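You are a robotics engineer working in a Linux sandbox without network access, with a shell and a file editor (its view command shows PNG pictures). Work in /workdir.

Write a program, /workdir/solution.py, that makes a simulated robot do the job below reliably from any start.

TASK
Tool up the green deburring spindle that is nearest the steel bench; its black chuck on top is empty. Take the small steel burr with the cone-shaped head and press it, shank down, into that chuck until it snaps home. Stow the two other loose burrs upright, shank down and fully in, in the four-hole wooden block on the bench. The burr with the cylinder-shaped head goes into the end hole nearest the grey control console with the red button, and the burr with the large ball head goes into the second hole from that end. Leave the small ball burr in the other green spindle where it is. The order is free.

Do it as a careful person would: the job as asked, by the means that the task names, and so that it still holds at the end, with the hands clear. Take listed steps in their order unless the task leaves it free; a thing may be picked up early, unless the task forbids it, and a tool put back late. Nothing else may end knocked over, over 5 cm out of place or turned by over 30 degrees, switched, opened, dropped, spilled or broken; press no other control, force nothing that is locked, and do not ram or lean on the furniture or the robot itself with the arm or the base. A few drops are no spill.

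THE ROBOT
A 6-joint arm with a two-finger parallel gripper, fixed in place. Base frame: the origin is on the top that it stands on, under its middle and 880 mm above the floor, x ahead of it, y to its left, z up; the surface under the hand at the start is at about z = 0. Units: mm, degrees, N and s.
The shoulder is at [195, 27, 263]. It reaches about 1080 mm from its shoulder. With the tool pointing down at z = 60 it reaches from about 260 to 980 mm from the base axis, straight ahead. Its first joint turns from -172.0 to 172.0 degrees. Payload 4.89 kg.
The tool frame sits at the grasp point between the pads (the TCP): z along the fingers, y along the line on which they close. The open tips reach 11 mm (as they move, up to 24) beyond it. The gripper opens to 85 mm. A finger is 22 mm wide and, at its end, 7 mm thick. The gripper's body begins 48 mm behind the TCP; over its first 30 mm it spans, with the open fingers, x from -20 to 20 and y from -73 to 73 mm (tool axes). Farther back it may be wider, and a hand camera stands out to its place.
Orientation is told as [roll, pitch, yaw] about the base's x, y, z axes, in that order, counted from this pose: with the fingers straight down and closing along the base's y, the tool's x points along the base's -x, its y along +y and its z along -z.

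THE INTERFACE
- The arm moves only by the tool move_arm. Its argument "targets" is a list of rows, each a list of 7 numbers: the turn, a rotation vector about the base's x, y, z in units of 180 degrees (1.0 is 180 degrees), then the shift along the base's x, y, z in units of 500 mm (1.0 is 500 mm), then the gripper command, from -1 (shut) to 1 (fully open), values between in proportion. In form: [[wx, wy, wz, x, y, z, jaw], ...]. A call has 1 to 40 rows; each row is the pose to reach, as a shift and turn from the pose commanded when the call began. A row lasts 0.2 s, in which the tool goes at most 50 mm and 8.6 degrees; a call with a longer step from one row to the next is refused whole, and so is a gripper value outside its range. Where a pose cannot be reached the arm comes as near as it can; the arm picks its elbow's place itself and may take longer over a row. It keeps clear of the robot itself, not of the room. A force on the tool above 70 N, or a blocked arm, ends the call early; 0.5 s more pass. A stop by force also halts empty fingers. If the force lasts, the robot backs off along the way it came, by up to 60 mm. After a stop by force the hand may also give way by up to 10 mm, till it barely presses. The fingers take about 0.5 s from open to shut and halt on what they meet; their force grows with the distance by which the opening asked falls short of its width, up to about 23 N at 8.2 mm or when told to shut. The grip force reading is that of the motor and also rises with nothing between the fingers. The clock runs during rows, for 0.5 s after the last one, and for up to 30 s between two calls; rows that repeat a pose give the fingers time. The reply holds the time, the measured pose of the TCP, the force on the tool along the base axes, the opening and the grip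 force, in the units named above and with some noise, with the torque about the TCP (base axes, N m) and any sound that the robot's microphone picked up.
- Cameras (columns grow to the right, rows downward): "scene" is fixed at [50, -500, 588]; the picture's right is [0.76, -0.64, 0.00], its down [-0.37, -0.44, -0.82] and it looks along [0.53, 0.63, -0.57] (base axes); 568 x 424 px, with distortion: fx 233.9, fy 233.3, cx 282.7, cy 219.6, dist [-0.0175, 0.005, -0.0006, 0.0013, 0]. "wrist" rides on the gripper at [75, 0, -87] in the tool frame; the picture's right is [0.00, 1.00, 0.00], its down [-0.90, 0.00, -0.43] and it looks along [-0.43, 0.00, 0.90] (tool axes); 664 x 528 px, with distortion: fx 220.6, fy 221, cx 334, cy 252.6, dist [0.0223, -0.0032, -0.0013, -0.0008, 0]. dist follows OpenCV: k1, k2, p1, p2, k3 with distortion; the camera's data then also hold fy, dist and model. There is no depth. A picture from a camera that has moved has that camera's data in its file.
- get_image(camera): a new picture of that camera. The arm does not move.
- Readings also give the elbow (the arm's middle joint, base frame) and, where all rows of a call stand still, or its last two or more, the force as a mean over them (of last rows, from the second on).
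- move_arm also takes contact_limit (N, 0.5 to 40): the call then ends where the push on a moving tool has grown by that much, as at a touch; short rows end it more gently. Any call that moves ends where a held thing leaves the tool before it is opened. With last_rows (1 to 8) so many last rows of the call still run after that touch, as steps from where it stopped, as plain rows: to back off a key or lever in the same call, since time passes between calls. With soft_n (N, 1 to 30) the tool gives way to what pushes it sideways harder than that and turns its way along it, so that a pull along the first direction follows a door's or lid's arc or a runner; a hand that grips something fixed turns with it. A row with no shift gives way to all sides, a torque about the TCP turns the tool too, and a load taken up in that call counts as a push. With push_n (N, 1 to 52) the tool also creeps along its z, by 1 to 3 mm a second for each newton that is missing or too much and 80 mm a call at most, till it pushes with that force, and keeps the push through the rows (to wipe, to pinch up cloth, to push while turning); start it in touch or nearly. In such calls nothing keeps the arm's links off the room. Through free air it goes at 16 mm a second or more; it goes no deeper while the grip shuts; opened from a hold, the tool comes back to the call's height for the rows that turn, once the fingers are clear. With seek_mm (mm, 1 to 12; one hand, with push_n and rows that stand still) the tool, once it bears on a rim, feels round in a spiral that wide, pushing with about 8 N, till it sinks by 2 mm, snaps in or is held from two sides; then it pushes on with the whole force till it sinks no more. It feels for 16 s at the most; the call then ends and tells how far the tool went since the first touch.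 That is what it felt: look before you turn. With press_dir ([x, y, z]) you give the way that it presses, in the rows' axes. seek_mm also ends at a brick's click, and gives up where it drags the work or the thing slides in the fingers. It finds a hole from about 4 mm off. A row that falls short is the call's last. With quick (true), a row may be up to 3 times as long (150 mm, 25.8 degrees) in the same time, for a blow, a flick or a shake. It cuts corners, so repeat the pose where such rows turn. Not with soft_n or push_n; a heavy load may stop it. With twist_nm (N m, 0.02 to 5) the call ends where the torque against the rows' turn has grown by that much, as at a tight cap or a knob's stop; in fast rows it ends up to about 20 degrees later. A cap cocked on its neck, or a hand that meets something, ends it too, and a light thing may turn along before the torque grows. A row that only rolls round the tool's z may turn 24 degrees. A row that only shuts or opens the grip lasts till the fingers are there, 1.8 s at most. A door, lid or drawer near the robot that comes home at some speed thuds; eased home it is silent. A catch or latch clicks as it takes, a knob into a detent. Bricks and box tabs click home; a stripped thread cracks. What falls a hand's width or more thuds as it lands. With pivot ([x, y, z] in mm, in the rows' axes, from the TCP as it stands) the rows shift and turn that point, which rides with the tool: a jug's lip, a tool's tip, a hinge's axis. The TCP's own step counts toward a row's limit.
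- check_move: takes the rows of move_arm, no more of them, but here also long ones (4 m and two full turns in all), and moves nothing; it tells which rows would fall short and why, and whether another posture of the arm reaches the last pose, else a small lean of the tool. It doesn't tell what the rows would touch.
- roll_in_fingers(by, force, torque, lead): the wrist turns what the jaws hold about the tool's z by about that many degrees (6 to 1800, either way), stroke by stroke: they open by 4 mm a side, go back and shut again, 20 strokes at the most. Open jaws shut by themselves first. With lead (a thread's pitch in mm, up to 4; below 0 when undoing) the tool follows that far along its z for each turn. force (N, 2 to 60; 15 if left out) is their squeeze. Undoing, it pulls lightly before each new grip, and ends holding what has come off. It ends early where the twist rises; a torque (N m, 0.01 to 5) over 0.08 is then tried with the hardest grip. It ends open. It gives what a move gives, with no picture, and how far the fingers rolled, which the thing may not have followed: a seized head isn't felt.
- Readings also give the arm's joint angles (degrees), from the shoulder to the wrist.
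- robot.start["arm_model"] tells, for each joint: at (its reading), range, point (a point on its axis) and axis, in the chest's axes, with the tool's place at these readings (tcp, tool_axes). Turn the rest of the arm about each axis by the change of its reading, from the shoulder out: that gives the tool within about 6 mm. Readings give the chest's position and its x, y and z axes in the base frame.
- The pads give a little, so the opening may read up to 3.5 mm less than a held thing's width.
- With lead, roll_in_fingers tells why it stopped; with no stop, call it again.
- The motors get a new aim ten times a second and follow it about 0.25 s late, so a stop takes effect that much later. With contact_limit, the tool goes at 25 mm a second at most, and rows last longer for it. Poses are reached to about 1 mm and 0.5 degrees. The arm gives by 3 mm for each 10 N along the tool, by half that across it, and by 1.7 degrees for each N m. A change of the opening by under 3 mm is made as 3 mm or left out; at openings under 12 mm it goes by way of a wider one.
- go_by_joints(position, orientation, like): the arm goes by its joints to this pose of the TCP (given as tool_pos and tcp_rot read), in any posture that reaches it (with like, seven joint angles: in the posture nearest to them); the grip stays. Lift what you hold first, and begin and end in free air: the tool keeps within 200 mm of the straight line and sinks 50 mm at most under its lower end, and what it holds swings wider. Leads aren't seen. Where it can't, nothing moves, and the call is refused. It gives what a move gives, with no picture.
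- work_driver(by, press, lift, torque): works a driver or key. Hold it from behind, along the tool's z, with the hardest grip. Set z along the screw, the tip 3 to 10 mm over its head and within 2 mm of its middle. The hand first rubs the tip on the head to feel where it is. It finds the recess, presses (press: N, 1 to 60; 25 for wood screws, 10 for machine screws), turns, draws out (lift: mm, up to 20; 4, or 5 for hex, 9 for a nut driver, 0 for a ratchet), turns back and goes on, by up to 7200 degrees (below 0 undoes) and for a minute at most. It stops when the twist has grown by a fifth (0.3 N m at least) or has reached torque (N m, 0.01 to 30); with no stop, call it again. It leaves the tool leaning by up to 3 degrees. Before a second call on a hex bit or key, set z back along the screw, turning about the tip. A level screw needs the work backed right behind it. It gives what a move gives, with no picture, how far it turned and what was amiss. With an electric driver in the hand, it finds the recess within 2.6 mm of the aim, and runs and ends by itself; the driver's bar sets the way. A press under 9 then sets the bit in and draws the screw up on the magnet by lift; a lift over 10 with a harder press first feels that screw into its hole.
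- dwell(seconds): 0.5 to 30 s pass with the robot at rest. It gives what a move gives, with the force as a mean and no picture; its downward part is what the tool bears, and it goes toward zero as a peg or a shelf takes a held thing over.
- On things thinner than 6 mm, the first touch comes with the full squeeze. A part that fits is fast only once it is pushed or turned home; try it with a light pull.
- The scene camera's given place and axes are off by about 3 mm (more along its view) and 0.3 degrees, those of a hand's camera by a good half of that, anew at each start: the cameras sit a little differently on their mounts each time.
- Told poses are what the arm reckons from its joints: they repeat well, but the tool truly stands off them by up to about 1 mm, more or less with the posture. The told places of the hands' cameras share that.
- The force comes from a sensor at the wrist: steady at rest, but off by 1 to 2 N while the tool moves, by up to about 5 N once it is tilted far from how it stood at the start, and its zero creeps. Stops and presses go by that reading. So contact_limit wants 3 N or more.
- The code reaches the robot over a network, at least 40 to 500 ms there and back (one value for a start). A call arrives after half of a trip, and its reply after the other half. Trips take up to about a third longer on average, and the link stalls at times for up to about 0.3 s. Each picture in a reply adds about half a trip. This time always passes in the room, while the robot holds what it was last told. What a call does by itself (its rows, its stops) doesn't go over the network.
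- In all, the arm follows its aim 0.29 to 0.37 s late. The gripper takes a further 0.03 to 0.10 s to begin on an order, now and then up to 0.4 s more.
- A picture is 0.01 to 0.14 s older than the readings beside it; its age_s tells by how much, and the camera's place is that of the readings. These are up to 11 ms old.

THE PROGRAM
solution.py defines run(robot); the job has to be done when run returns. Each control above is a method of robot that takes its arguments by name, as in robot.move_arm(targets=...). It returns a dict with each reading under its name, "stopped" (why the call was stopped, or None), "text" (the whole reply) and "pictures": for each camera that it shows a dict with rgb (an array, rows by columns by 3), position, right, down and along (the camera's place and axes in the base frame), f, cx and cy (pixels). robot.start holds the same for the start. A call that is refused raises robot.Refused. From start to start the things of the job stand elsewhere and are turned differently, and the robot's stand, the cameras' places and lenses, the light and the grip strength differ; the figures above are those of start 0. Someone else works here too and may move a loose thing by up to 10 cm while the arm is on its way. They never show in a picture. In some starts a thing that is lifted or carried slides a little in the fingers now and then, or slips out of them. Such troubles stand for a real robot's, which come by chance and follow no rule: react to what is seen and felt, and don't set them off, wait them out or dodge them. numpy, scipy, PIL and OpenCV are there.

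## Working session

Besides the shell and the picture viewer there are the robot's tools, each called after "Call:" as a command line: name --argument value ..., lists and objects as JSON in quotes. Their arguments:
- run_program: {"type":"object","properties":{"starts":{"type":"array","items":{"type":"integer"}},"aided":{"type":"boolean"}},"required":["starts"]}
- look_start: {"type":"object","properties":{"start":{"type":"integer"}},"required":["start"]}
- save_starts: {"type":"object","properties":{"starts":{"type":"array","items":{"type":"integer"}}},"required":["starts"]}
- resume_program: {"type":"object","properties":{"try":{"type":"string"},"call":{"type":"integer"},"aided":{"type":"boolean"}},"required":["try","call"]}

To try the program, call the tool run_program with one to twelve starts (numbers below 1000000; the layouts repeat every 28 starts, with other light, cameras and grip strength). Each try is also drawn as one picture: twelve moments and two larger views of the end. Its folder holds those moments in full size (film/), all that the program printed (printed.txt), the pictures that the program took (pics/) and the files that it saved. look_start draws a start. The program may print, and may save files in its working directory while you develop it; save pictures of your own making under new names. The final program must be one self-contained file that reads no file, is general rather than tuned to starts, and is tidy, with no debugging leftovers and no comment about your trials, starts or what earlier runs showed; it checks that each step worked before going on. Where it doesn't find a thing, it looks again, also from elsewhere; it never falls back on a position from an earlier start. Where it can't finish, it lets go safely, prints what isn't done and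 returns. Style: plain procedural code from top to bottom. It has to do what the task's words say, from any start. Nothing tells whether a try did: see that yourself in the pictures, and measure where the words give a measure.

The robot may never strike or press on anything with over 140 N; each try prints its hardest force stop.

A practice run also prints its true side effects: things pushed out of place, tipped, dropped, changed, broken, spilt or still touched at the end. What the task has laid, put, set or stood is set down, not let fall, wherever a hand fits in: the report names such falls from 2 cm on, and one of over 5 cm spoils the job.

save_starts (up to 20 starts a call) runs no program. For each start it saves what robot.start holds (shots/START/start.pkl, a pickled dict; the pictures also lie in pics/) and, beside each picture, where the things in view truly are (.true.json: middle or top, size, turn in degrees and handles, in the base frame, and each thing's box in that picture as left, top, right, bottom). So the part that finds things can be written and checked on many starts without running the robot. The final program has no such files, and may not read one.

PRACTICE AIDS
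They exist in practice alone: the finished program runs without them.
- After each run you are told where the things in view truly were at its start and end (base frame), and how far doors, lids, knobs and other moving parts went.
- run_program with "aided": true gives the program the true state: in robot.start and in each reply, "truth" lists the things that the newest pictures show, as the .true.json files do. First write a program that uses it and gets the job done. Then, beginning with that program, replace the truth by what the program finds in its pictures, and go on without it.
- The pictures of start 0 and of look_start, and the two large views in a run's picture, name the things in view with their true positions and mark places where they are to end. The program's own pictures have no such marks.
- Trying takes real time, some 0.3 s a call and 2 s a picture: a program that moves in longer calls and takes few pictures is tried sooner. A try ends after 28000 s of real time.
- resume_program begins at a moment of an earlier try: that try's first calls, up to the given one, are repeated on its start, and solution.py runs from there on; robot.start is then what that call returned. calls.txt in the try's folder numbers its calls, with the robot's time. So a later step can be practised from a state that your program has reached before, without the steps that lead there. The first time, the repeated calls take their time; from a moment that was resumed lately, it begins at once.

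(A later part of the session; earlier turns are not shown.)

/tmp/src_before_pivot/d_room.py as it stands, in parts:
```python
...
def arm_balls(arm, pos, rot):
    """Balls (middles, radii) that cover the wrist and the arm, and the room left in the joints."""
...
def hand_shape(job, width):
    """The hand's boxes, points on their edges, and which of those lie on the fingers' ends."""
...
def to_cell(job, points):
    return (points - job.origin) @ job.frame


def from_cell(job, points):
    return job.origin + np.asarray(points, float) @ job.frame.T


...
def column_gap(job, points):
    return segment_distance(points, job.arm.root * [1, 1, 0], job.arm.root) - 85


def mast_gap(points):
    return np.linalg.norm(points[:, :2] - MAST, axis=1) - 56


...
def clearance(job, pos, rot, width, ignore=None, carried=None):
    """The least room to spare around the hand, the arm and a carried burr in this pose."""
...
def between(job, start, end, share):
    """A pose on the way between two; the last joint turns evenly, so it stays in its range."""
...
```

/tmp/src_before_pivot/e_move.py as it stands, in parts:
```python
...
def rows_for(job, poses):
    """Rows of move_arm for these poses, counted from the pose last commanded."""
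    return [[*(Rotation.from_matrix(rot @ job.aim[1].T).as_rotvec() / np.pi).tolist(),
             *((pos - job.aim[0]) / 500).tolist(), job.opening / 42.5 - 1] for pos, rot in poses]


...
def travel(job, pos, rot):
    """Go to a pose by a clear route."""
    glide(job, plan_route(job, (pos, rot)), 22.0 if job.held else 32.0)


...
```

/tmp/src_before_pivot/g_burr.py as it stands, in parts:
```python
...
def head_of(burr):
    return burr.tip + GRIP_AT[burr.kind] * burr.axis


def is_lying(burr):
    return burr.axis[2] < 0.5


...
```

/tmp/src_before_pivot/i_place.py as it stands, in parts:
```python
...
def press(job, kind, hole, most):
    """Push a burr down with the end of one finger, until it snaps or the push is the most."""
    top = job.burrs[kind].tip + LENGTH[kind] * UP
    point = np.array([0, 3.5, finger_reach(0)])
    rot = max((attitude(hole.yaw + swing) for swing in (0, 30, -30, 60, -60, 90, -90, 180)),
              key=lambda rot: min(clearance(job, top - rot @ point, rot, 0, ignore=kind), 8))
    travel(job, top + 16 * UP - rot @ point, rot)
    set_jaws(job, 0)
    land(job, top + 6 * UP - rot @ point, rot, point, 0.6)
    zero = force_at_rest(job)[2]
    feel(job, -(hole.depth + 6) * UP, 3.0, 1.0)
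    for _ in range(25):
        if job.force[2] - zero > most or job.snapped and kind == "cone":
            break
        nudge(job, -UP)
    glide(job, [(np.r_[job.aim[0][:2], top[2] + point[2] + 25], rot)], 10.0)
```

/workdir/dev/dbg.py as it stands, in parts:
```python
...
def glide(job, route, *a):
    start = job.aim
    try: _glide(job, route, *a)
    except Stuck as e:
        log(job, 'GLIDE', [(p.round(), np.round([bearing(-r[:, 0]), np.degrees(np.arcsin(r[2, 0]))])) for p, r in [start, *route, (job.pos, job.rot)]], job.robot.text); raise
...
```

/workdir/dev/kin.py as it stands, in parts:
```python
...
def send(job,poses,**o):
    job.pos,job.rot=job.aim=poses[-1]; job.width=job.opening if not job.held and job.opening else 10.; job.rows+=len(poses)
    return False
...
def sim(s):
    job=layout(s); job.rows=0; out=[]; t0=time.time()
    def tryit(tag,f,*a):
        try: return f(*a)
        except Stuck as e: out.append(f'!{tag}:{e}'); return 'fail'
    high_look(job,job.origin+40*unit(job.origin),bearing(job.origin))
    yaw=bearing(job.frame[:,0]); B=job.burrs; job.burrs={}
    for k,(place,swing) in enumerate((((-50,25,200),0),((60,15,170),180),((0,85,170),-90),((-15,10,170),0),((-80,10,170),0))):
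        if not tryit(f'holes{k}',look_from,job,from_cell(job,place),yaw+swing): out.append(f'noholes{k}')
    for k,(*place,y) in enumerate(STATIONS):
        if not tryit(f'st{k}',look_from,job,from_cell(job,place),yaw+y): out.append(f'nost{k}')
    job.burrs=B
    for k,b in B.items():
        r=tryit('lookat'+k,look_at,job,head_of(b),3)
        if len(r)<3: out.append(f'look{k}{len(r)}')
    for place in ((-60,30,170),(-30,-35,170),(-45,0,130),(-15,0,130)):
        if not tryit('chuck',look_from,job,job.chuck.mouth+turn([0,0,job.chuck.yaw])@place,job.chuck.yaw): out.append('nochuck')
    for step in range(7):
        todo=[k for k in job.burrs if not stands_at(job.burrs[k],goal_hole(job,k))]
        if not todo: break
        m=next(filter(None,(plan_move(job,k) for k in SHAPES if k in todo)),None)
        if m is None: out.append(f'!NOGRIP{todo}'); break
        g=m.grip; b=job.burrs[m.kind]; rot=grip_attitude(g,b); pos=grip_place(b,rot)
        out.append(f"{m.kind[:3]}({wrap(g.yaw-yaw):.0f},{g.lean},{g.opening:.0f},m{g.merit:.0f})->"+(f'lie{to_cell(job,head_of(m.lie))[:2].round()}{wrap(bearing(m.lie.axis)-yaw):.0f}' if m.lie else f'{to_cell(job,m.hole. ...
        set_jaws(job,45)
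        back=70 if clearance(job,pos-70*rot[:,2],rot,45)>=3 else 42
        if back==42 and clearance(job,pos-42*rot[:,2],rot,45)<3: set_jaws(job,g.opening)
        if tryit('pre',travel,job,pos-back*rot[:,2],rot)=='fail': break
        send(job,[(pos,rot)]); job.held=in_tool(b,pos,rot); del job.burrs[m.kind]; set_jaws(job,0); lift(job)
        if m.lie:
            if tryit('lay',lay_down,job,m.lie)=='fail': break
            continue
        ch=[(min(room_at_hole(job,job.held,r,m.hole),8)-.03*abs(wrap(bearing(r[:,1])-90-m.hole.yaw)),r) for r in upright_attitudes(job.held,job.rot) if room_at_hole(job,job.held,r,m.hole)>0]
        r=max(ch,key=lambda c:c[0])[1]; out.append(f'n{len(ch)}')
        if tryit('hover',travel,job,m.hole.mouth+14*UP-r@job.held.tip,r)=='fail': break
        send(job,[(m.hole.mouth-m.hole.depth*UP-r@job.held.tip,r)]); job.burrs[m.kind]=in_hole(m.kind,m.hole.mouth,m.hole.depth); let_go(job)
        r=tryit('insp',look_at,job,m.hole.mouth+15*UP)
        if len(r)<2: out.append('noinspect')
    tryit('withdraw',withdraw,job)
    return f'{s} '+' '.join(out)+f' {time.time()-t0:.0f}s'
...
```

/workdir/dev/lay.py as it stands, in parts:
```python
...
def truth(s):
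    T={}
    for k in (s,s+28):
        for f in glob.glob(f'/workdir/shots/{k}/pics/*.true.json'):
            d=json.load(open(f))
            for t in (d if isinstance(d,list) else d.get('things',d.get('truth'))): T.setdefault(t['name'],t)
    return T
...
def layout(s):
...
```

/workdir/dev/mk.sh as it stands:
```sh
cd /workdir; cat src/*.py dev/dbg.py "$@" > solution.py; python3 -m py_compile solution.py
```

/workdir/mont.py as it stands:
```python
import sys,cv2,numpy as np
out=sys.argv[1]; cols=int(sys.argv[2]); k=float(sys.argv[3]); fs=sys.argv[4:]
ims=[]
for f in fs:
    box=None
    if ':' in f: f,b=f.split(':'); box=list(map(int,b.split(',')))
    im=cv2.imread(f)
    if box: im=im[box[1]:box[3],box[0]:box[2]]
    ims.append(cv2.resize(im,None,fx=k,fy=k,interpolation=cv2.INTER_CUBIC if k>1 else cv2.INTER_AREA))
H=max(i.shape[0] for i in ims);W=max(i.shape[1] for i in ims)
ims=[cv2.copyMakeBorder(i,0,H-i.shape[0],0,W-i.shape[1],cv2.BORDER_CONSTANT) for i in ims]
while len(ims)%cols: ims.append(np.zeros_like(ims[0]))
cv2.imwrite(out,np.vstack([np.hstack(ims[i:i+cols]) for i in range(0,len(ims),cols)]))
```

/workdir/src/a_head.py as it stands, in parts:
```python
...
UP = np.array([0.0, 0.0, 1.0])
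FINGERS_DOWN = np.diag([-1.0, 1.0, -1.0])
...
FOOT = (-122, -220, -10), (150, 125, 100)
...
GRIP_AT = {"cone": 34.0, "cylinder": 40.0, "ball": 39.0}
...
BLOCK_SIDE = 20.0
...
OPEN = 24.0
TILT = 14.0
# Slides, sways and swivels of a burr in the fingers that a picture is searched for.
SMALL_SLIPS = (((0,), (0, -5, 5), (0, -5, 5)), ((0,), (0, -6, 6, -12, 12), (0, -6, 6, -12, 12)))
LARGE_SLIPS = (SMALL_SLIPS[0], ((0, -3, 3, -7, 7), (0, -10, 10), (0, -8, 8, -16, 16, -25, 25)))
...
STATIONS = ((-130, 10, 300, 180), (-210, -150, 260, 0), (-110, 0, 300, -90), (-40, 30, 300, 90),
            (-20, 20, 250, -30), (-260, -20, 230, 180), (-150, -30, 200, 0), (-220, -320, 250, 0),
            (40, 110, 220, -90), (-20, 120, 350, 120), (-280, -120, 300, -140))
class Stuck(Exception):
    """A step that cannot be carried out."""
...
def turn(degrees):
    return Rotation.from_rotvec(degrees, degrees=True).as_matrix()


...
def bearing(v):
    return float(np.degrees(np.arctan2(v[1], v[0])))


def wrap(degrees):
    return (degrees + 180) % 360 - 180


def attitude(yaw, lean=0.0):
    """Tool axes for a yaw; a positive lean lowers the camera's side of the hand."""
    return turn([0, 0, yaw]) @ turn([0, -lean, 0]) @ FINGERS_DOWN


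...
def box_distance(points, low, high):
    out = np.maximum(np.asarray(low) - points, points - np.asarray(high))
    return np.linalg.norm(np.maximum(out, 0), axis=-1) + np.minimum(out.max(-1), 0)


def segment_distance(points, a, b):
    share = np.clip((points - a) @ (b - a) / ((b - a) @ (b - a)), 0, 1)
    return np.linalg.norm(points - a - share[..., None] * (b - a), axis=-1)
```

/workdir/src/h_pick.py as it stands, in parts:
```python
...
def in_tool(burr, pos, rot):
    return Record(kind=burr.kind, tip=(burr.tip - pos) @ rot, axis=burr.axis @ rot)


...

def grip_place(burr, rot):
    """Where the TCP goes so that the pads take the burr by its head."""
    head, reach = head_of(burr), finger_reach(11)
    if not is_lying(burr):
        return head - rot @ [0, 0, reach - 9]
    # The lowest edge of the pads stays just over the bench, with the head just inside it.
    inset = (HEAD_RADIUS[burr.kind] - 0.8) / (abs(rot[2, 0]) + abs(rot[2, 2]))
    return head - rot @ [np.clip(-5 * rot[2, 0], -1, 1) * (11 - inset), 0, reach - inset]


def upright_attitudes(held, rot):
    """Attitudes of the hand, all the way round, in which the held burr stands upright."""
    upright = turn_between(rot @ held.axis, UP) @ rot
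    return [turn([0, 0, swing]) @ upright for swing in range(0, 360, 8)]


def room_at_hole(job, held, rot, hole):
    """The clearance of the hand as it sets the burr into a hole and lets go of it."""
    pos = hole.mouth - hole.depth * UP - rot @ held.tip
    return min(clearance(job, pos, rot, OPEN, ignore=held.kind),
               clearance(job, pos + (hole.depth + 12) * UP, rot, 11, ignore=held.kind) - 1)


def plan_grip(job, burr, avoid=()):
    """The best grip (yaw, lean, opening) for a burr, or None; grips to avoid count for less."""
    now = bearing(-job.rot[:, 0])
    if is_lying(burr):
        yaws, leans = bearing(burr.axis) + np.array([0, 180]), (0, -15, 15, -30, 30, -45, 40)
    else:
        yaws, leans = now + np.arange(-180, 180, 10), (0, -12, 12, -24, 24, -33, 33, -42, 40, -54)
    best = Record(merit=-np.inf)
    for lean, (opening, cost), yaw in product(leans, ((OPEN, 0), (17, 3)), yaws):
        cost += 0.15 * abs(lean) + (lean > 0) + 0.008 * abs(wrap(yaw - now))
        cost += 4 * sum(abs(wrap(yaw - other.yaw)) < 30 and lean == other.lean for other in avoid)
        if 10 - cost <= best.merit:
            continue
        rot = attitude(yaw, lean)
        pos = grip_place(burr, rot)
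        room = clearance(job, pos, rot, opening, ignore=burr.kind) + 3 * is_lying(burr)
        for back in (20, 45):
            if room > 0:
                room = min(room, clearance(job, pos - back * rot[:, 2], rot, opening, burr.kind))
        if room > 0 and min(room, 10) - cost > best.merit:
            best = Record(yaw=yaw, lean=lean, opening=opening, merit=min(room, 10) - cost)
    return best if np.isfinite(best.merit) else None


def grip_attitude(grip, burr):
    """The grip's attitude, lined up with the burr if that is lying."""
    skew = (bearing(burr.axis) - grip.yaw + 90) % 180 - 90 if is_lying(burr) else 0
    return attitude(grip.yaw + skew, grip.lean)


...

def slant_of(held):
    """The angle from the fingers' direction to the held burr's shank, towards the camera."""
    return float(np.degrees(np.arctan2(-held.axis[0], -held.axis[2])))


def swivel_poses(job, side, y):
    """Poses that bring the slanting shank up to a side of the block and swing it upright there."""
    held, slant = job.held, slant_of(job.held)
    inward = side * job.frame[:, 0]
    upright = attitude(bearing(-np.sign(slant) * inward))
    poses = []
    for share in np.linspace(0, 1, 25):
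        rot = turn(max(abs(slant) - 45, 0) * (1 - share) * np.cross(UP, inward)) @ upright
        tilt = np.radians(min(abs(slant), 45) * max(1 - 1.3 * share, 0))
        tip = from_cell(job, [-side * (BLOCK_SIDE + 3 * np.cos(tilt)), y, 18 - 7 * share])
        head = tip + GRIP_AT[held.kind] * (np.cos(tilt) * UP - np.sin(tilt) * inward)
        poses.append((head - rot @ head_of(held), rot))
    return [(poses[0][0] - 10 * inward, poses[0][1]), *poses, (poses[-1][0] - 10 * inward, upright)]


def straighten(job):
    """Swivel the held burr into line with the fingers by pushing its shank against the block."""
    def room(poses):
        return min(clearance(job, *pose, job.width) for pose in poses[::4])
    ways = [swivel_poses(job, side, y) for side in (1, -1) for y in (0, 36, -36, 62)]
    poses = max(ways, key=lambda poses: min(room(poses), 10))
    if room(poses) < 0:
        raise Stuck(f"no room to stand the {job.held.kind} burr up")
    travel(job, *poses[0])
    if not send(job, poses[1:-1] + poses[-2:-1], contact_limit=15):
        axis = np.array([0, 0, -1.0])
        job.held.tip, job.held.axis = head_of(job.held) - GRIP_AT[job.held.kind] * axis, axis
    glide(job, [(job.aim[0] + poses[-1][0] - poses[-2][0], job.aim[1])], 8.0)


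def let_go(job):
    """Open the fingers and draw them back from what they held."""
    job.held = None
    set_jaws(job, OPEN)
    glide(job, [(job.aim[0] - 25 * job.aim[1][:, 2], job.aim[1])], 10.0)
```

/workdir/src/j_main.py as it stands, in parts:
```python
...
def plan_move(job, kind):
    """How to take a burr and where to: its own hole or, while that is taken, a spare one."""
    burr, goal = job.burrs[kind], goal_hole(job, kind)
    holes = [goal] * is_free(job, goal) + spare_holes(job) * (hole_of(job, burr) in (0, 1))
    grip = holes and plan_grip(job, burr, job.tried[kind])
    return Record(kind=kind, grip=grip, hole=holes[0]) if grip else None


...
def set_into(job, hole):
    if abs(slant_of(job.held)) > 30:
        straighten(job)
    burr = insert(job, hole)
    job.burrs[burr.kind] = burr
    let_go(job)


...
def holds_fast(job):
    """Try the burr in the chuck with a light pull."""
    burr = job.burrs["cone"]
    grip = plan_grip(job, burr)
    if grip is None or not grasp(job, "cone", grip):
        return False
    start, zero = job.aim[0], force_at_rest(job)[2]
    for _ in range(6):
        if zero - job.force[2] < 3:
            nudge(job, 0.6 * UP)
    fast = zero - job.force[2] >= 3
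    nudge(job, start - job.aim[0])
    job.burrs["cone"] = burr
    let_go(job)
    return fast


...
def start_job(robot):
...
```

```bash
cd /workdir && python3 - <<'E'
p='src/h_pick.py'; s=open(p).read()
a=s.index('def plan_grip'); b=s.index('def grip_attitude')
s=s[:a]+'''def suits(job, held, hole):
    """Whether the burr, as it is held, can be set into the hole with room to spare."""
    return abs(slant_of(held)) < 38 and sum(room_at_hole(job, held, rot, hole) > 4
                                            for rot in upright_attitudes(held, FINGERS_DOWN)) > 3


def plan_grip(job, burr, hole, avoid=()):
    """The best grip (yaw, lean, opening) for a burr that is to go into a hole, or None."""
    now = bearing(-job.rot[:, 0])
    if is_lying(burr):
        yaws, leans = bearing(burr.axis) + np.array([0, 180]), (0, -15, 15, -30, 30, -45, 40)
    else:
        yaws, leans = now + np.arange(-180, 180, 10), (0, -12, 15, -24, 24, -33, 33, -42, 40, -54)
    best, suited = Record(merit=-np.inf), {}
    for lean, (opening, cost), yaw in product(leans, ((OPEN, 0), (17, 3)), yaws):
        cost += (0.25 if is_lying(burr) else 0.15) * abs(lean) + 0.008 * abs(wrap(yaw - now))
        cost += 4 * sum(abs(wrap(yaw - other.yaw)) < 30 and lean == other.lean for other in avoid)
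        if 10 - cost <= best.merit:
            continue
        rot = attitude(yaw, lean)
        pos = grip_place(burr, rot)
        room = clearance(job, pos, rot, opening, ignore=burr.kind) + 3 * is_lying(burr)
        for back in (20, 45):
            if room > 0:
                room = min(room, clearance(job, pos - back * rot[:, 2], rot, opening, burr.kind))
        if room > 0:
            if lean not in suited:
                suited[lean] = suits(job, in_tool(burr, pos, rot), hole)
            merit = min(room, 10) - cost - 6 * (not suited[lean])
            if merit > best.merit:
                best = Record(yaw=yaw, lean=lean, opening=opening, merit=merit)
    return best if np.isfinite(best.merit) else None


'''+s[b:]
a=s.index('def slant_of'); b=s.index('def let_go')
s=s[:a]+'''def swivel_poses(job, side, y):
    """Poses that bring the shank aslant to a side of the block and swing it upright against it."""
    held, inward = job.held, side * job.frame[:, 0]
    sense = np.sign(slant_of(held) - BEST_SLANT)
    upright = attitude(bearing(-sense * inward))
    swing = min(abs(slant_of(held) - BEST_SLANT), 45)
    poses = []
    for share in np.linspace(0, 1, 25):
        lean = (1 - share) * (sense * slant_of(held) - swing) + share * sense * BEST_SLANT
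        rot = turn(lean * np.cross(UP, inward)) @ upright
        tilt = np.radians(swing * max(1 - 1.3 * share, 0))
        tip = from_cell(job, [-side * (BLOCK_SIDE + 3 * np.cos(tilt)), y, 18 - 7 * share])
        head = tip + GRIP_AT[held.kind] * (np.cos(tilt) * UP - np.sin(tilt) * inward)
        poses.append((head - rot @ head_of(held), rot))
    return [(poses[0][0] - 10 * inward, poses[0][1]), *poses, (poses[-1][0] - 10 * inward, rot)]


def straighten(job):
    """Swivel the held burr to the slant that suits every hole, by pushing it against the block."""
    def room(poses):
        return min(clearance(job, *pose, job.width) for pose in poses[::3])
    ways = [swivel_poses(job, side, y) for side in (1, -1) for y in (0, 36, -36, 62)]
    poses = max(ways, key=lambda poses: min(room(poses), 10))
    if room(poses) < 0:
        raise Stuck(f"no room to stand the {job.held.kind} burr up")
    travel(job, *poses[0])
    if not send(job, poses[1:-1] + poses[-2:-1], contact_limit=18):
        axis = UP @ job.rot
        job.held.tip, job.held.axis = head_of(job.held) - GRIP_AT[job.held.kind] * axis, axis
    glide(job, [(job.aim[0] + poses[-1][0] - poses[-2][0], job.aim[1])], 8.0)


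'''+s[b:]
s=s.replace('''def grip_place(burr, rot):''','''def slant_of(held):
    """The angle from the fingers' direction to the held burr's shank, towards the camera."""
    return float(np.degrees(np.arctan2(-held.axis[0], -held.axis[2])))


def grip_place(burr, rot):''')
open(p,'w').write(s)
p='src/a_head.py'; s=open(p).read()
s=s.replace('TILT = 14.0\n','TILT = 14.0\nBEST_SLANT = 18.0\n')
open(p,'w').write(s)
p='src/j_main.py'; s=open(p).read()
s=s.replace("plan_grip(job, burr, job.tried[kind])","plan_grip(job, burr, holes[0], job.tried[kind])")
s=s.replace("    if abs(slant_of(job.held)) > 30:\n","    if not suits(job, job.held, hole):\n")
s=s.replace("grip = plan_grip(job, burr)\n","grip = plan_grip(job, burr, job.chuck)\n")
open(p,'w').write(s)
p='src/i_place.py'; s=open(p).read()
s=s.replace('''    rot = max((attitude(hole.yaw + swing) for swing in (0, 30, -30, 60, -60, 90, -90, 180)),
              key=lambda rot: min(clearance(job, top - rot @ point, rot, 0, ignore=kind), 8))
''','''    rot = max((attitude(hole.yaw + swing, lean) for lean in (0, -7, 7, 14)
               for swing in (0, 30, -30, 60, -60, 90, -90, 135, -135, 180)),
              key=lambda rot: min(clearance(job, top - rot @ point, rot, 0, ignore=kind), 5))
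''')
open(p,'w').write(s)
p='dev/kin.py'; s=open(p).read()
s=s.replace("""(f'lie{to_cell(job,head_of(m.lie))[:2].round()}{wrap(bearing(m.lie.axis)-yaw):.0f}' if m.lie else f'{to_cell(job,m.hole.mouth)[1]:.0f}')""","""f'{to_cell(job,m.hole.mouth)[1]:.0f}'""")
s=s.replace("""        if m.lie:
            if tryit('lay',lay_down,job,m.lie)=='fail': break
            continue
""","""        if not suits(job,job.held,m.hole):
            out.append('SW%.0f'%max(min(clearance(job,*p,10) for p in swivel_poses(job,sd,y)[::3]) for sd in (1,-1) for y in (0,36,-36,62)))
            if tryit('sw',straighten,job)=='fail': break
""")
s=s.replace("for k,(*place,y) in enumerate(STATIONS):","for k,(*place,y) in enumerate(STATIONS[:1]):")
open(p,'w').write(s)
E
time (seq 0 27 | xargs -P 2 -n 2 env OMP_NUM_THREADS=1 python3 dev/kin.py | sort -n)
```

```text
0 con(-150,0,24,m3)->271 n44 cyl(-180,40,17,m-19)->-54 SW-34 !sw:no room to stand the cylinder burr up 9s
1 con(-150,0,24,m3)->271 n44 cyl(-180,15,24,m-0)->-54 SW17 n12 bal(-124,0,24,m10)->-18 n35 12s
2 con(-150,0,24,m3)->271 n44 cyl(-180,15,24,m0)->-54 SW17 n12 bal(-84,-12,24,m8)->-18 n31 12s
3 con(-150,0,24,m3)->271 n44 cyl(-180,15,17,m-13)->-54 SW17 n12 bal(-114,-12,24,m8)->-18 n33 12s
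4 con(-150,0,24,m3)->271 n44 cyl(-180,15,24,m0)->-54 SW17 n12 bal(-84,-12,24,m8)->-18 n31 11s
5 con(-150,0,24,m3)->271 n44 cyl(-180,0,24,m4)->-54 SW14 n13 bal(-84,0,24,m10)->-18 n35 9s
6 con(-100,-12,24,m-1)->271 n19 cyl(-180,0,24,m4)->-54 SW14 n13 bal(-84,-12,24,m8)->-18 n31 12s
7 con(-100,-12,24,m-1)->271 n19 cyl(-180,0,24,m4)->-54 SW14 n13 bal(-84,0,24,m10)->-18 n35 12s
8 con(-150,0,24,m3)->271 n44 cyl(-180,15,24,m-0)->-54 SW17 n12 bal(-124,0,24,m10)->-18 n35 12s
9 con(-150,0,24,m3)->271 n44 cyl(-180,30,17,m-16)->-54 SW-13 !sw:no room to stand the cylinder burr up 8s
10 con(-100,-12,24,m-1)->271 n19 cyl(-180,0,24,m4)->-54 SW14 n13 bal(-84,-12,24,m8)->-18 n31 12s
11 con(-150,0,24,m3)->271 n44 cyl(-180,0,24,m-4)->-54 SW14 n13 bal(-4,0,24,m9)->-18 n35 9s
12 con(-150,0,24,m3)->271 n44 cyl(-180,0,24,m4)->-54 SW14 n13 bal(-84,0,24,m10)->-18 n35 9s
13 con(-150,0,24,m3)->271 n44 cyl(-180,15,24,m0)->-54 SW17 n12 bal(-104,0,24,m10)->-18 n34 10s
14 con(-150,0,24,m3)->271 n44 cyl(-180,0,24,m4)->-54 SW14 n13 bal(-84,0,24,m9)->-18 n35 9s
15 con(-150,0,24,m3)->271 n44 cyl(-180,0,24,m-4)->-54 SW14 n13 bal(-164,15,24,m7)->-18 n32 9s
16 con(-150,0,24,m3)->271 n44 cyl(-180,15,17,m-13)->-54 SW17 n12 bal(-104,15,24,m8)->-18 n30 12s
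17 con(-150,0,24,m3)->271 n44 cyl(-180,15,24,m-0)->-54 SW17 n12 bal(-124,0,24,m10)->-18 n35 10s
18 con(-150,0,24,m3)->271 n44 cyl(-180,0,24,m4)->-54 SW14 n13 bal(-84,-12,24,m8)->-18 n31 9s
19 con(-150,0,24,m3)->271 n44 cyl(-180,15,24,m0)->-54 SW17 n12 bal(-104,0,24,m7)->-18 n34 10s
20 con(-150,0,24,m3)->271 n44 cyl(-180,15,24,m0)->-54 SW17 n12 bal(-84,-12,24,m8)->-18 n31 11s
21 con(-150,0,24,m3)->271 n44 cyl(-180,15,24,m0)->-54 SW11 n12 bal(-164,-12,24,m1)->-18 n31 13s
22 con(-100,-12,24,m-1)->271 n19 cyl(-180,0,24,m4)->-54 SW14 n13 bal(-84,0,24,m10)->-18 n35 12s
23 con(-150,0,24,m3)->271 n44 cyl(-180,0,24,m4)->-54 SW6 n13 !NOGRIP['ball'] 24s
24 con(-150,0,24,m3)->271 n44 cyl(-180,0,24,m4)->-54 SW14 n13 bal(-84,0,24,m10)->-18 n35 11s
25 con(-100,-12,24,m-1)->271 n19 cyl(-180,0,24,m4)->-54 SW14 n13 bal(-84,-12,24,m8)->-18 n31 12s
26 con(-150,0,24,m3)->271 n44 cyl(-180,0,24,m4)->-54 SW6 n13 23s
27 con(-150,0,24,m3)->271 n44 cyl(-180,15,24,m0)->-54 SW17 n12 !NOGRIP['ball'] 12s
real	3m1.569s
user	5m31.268s
sys	0m0.607s
```

```bash
cd /workdir && cat > dev/parts.py <<'E'
__name__='x'
exec(open('/workdir/dev/lay.py').read())
def parts(job,pos,rot,width):
    boxes, points, ends = hand_shape(job, width)
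    points = pos + points @ rot.T
    middles, radii, room, upper_arm = arm_balls(job.arm, pos, rot)
    d=dict(room=room, floor=points[~ends, 2].min() - 3, foot=box_distance(points,*FOOT).min()-11, footarm=(box_distance(middles,*FOOT)-radii).min()-21,
      col=column_gap(job, points).min() - 15, colarm=(column_gap(job, middles[:32]) - radii[:32]).min() - 26, mast=(mast_gap(middles) - radii).min(),
      up=segment_distance(points[::5], *upper_arm).min() - 80)
    for k,(lo,hi,b) in job.furniture.items():
        d[k]=box_distance(to_cell(job,points),lo,hi).min()-b
        d[k+'/arm']=(box_distance(to_cell(job,middles),lo,hi)-radii-np.where(np.arange(len(radii))<7,2,10)).min()-b
    return ' '.join(f'{k}:{v:.0f}' for k,v in sorted(d.items(),key=lambda t:t[1]) if v<8)
E
cat > /tmp/t.py <<'E'
exec(open('/workdir/dev/parts.py').read())
job=layout(3); b=job.burrs.pop('cylinder'); job.burrs={}
for sw in (0,180):
    for lean in (0,-15,15,-30,30):
        rot=attitude(sw,lean); print(sw,lean,round(slant_of(in_tool(b,grip_place(b,rot),rot))),parts(job,grip_place(b,rot),rot,24),'||',parts(job,grip_place(b,rot)-45*rot[:,2],rot,24))
for s in (23,27):
    job=layout(s); b=job.burrs.pop('ball'); job.burrs={}
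    print(s,truth(s).get('green parts tray'))
    for lean in (15,24,33,40,-33,-42,-54):
        o=[(clearance(job,grip_place(b,attitude(y,lean)),attitude(y,lean),17),y) for y in range(-180,180,10)]
        c,y=max(o); print(lean,y,round(c),parts(job,grip_place(b,attitude(y,lean)),attitude(y,lean),17))
E
python3 /tmp/t.py
```

```text
0 0 -87 colarm:-17 room:-16 foot:-7 || colarm:-8 room:-8 foot:-4
0 -15 -102 foot:-4 || foot:7
0 15 -72 colarm:-38 room:-38 foot:-22 footarm:4 mast:7 || colarm:-30 room:-29 foot:-18
0 -30 -117 foot:-2 || 
0 30 -57 colarm:-40 room:-39 foot:-35 mast:-25 footarm:-8 || colarm:-28 room:-27 foot:-25 mast:6
180 0 87 colarm:-17 room:-16 foot:-7 || colarm:-8 room:-8 foot:-4
180 -15 72 colarm:-38 room:-38 foot:-22 footarm:4 mast:7 || colarm:-30 room:-29 foot:-18
180 15 102 foot:-4 || foot:7
180 -30 57 colarm:-40 room:-39 foot:-35 mast:-25 footarm:-8 || colarm:-28 room:-27 foot:-25 mast:6
180 30 117 foot:-2 || 
23 None
15 0 -2 lamps:-2 switches:-2 tray:6
24 0 4 mast:4 tray:5 switches:5
33 20 0 tray:-0 switches:2 mast:8
40 20 -1 tray:-1 mast:7 switches:8
-33 -180 -7 mast:-7 lamps:-6 tray:3
-42 -160 -1 tray:-1 mast:8
-54 -170 -5 tray:-5 mast:-0
27 {'name': 'green parts tray', 'centre': [40.0, -625.0, 20.0], 'size': [400.0, 250.0, 40.0], 'yaw': -91.0, 'tilt': 0, 'foot_top_z': [0.0, 40.0], 'box': [169, 114, 381, 243]}
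15 0 -24 switches:-24 console:-21 lamps:-7 lamps/arm:-7 switches/arm:6 console/arm:8
24 0 -17 switches:-17 lamps:-12 console:-5
33 0 -10 switches:-10 console:-3 lamps:2
40 0 -5 switches:-5 console:-3 tray:2
-33 -180 -21 console:-21 switches:-10 lamps:-9
-42 -180 -12 lamps:-12 switches:-4 console:-3 mast:8
-54 -180 -3 console:-3 tray:0 mast:2 switches:6
```

```bash
cd /workdir && cat > dev/m8.py <<'E'
import re
def run(robot):
    job = start_job(robot)
    arm = job.arm
    def info(p):
        hp = p[0] + hand_shape(job, 85)[1] @ p[1].T
        d = box_distance(hp, (-122, -220, 75), (150, 125, 100))
        return 'tcp %s thin %.0f at %s full %.0f room %.0f' % (p[0].round(), d.min(), hand_shape(job, 85)[1][d.argmin()].round(), box_distance(hp, *FOOT).min(), arm_balls(arm, *p)[2])
    def sweep(tag, poses):
        lead = [between(job, job.aim, poses[0], s) for s in (.25, .5, .75)]
        t = robot.check_move(targets=rows_for(job, lead + poses))['text']
        m = re.search(r'rows? (\d+)', t)
        if not m: print(tag, 'ok', t[:80]); return
        k = int(m.group(1)) - 4
        print(tag, k, info(poses[max(k, 0)]), 'body' if 'body' in t else t[:120])
    for yaw, lean, y, z in ((180, 15, -250, 24), (180, 30, -250, 22), (0, -15, -250, 24), (0, -30, -250, 22), (180, 30, -190, 22), (180, 55, -190, 22), (0, -55, -190, 22), (180, 20, -190, 90)):
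        sweep(f'{yaw} {lean}', [(np.array([x, y, z]), attitude(yaw, lean)) for x in np.linspace(210, 102, 37)])
E
dev/mk.sh dev/m8.py; python3 mont.py /tmp/a.png 2 1.3 runs/030_start3/film/0[59]*.png runs/030_start3/pics/$(ls runs/030_start3/pics | grep wrist.png | sort -n | sed -n 3p) runs/030_start3/pics/$(ls runs/030_start3/pics | grep wrist.png | sort -n | sed -n 4p)
```

```text
(no output)
```

Call:
run_program --starts '[0]' --aided true

```text
start 0: the program ran to its end; ended at 1 s after 8 calls; force stops 0; side effects: none; picture: runs/033_start0/film.png
truly, at the start (base frame, mm): near spindle chuck middle [428.0, -44.0, 273.0], turned to 0.0 degrees (shut 0.0, open 360.0); cylinder burr middle [189.0, -300.0, 4.0], turned -90.0 degrees; fourth burr hole top [270.0, -369.0, 8.0], turned -90.0 degrees; large ball burr middle [178.0, -267.0, 23.0], turned 109.0 degrees; third burr hole top [270.0, -333.0, 8.0], turned -90.0 degrees; near spindle switch middle [219.0, -465.0, 110.0], turned to 0.0 degrees (shut 0.0, open 80.0); far spindle switch middle [219.0, -540.0, 110.0], turned to 0.0 degrees (shut 0.0, open 80.0); near brush switch middle [219.0, -615.0, 110.0], turned to 0.0 degrees (shut 0.0, open 80.0); console emergency stop button middle [300.0, -750.0, 250.0], slid to 0.0 (shut 0.0, open 6.0); cone burr middle [270.0, -261.0, 33.0], turned -90.0 degrees; far brush switch middle [219.0, -690.0, 110.0], turned to 0.0 degrees (shut 0.0, open 80.0); near spindle nose middle [428.0, -44.0, 204.0], turned to 0.0 degrees (shut -4.0, open 4.0)
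truly, at the end (base frame, mm): near spindle chuck middle [428.0, -44.0, 273.0], turned to 0.0 degrees (shut 0.0, open 360.0); cylinder burr middle [189.0, -300.0, 4.0], turned -90.0 degrees; fourth burr hole top [270.0, -369.0, 8.0], turned -90.0 degrees; large ball burr middle [178.0, -267.0, 23.0], turned 109.0 degrees; third burr hole top [270.0, -333.0, 8.0], turned -90.0 degrees; near spindle switch middle [219.0, -465.0, 110.0], turned to 0.0 degrees (shut 0.0, open 80.0); far spindle switch middle [219.0, -540.0, 110.0], turned to 0.0 degrees (shut 0.0, open 80.0); near brush switch middle [219.0, -615.0, 110.0], turned to 0.0 degrees (shut 0.0, open 80.0); console emergency stop button middle [300.0, -750.0, 250.0], slid to 0.0 (shut 0.0, open 6.0); cone burr middle [270.0, -261.0, 33.0], turned -90.0 degrees; far brush switch middle [219.0, -690.0, 110.0], turned to 0.0 degrees (shut 0.0, open 80.0); near spindle nose middle [428.0, -44.0, 204.0], turned to 0.0 degrees (shut -4.0, open 4.0)
truly, parts that move: near spindle chuck turns from 0 (shut) to 360 (open) degrees: 0 at the start, 0 to 0 on the way, 0 at the end; near spindle switch turns from 0 (shut) to 80 (open) degrees: 0 at the start, 0 to 0 on the way, 0 at the end; far spindle switch turns from 0 (shut) to 80 (open) degrees: 0 at the start, 0 to 0 on the way, 0 at the end; near brush switch turns from 0 (shut) to 80 (open) degrees: 0 at the start, 0 to 0 on the way, 0 at the end; console emergency stop button slides from 0 (shut) to 6 (open) mm: 0 at the start, 0 to 0 on the way, 0 at the end; far brush switch turns from 0 (shut) to 80 (open) degrees: 0 at the start, 0 to 0 on the way, 0 at the end; near spindle nose turns from -4 (shut) to 4 (open) degrees: 0 at the start, 0 to 0 on the way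, 0 at the end
180 15 19 tcp [ 153. -250.   24.] thin -1 at [-20. -52. -58.] full -10 room 6 body
180 30 23 tcp [ 141. -250.   22.] thin 1 at [-20. -52. -48.] full -22 room 37 body
0 -15 20 tcp [ 150. -250.   24.] thin -4 at [ 20.  52. -58.] full -13 room 5 body
0 -30 24 tcp [ 138. -250.   22.] thin -0 at [ 17.  69. -53.] full -25 room 36 body
180 30 23 tcp [ 141. -190.   22.] thin 1 at [-20. -52. -48.] full -24 room -11 body
180 55 33 tcp [ 111. -190.   22.] thin 3 at [-20. -52. -58.] full -42 room 19 body
0 -55 32 tcp [ 114. -190.   22.] thin 3 at [ 20.  52. -58.] full -40 room 20 body
180 20 15 tcp [ 165. -190.   90.] thin 1 at [-11. -50.  11.] full 1 room -10 body
```

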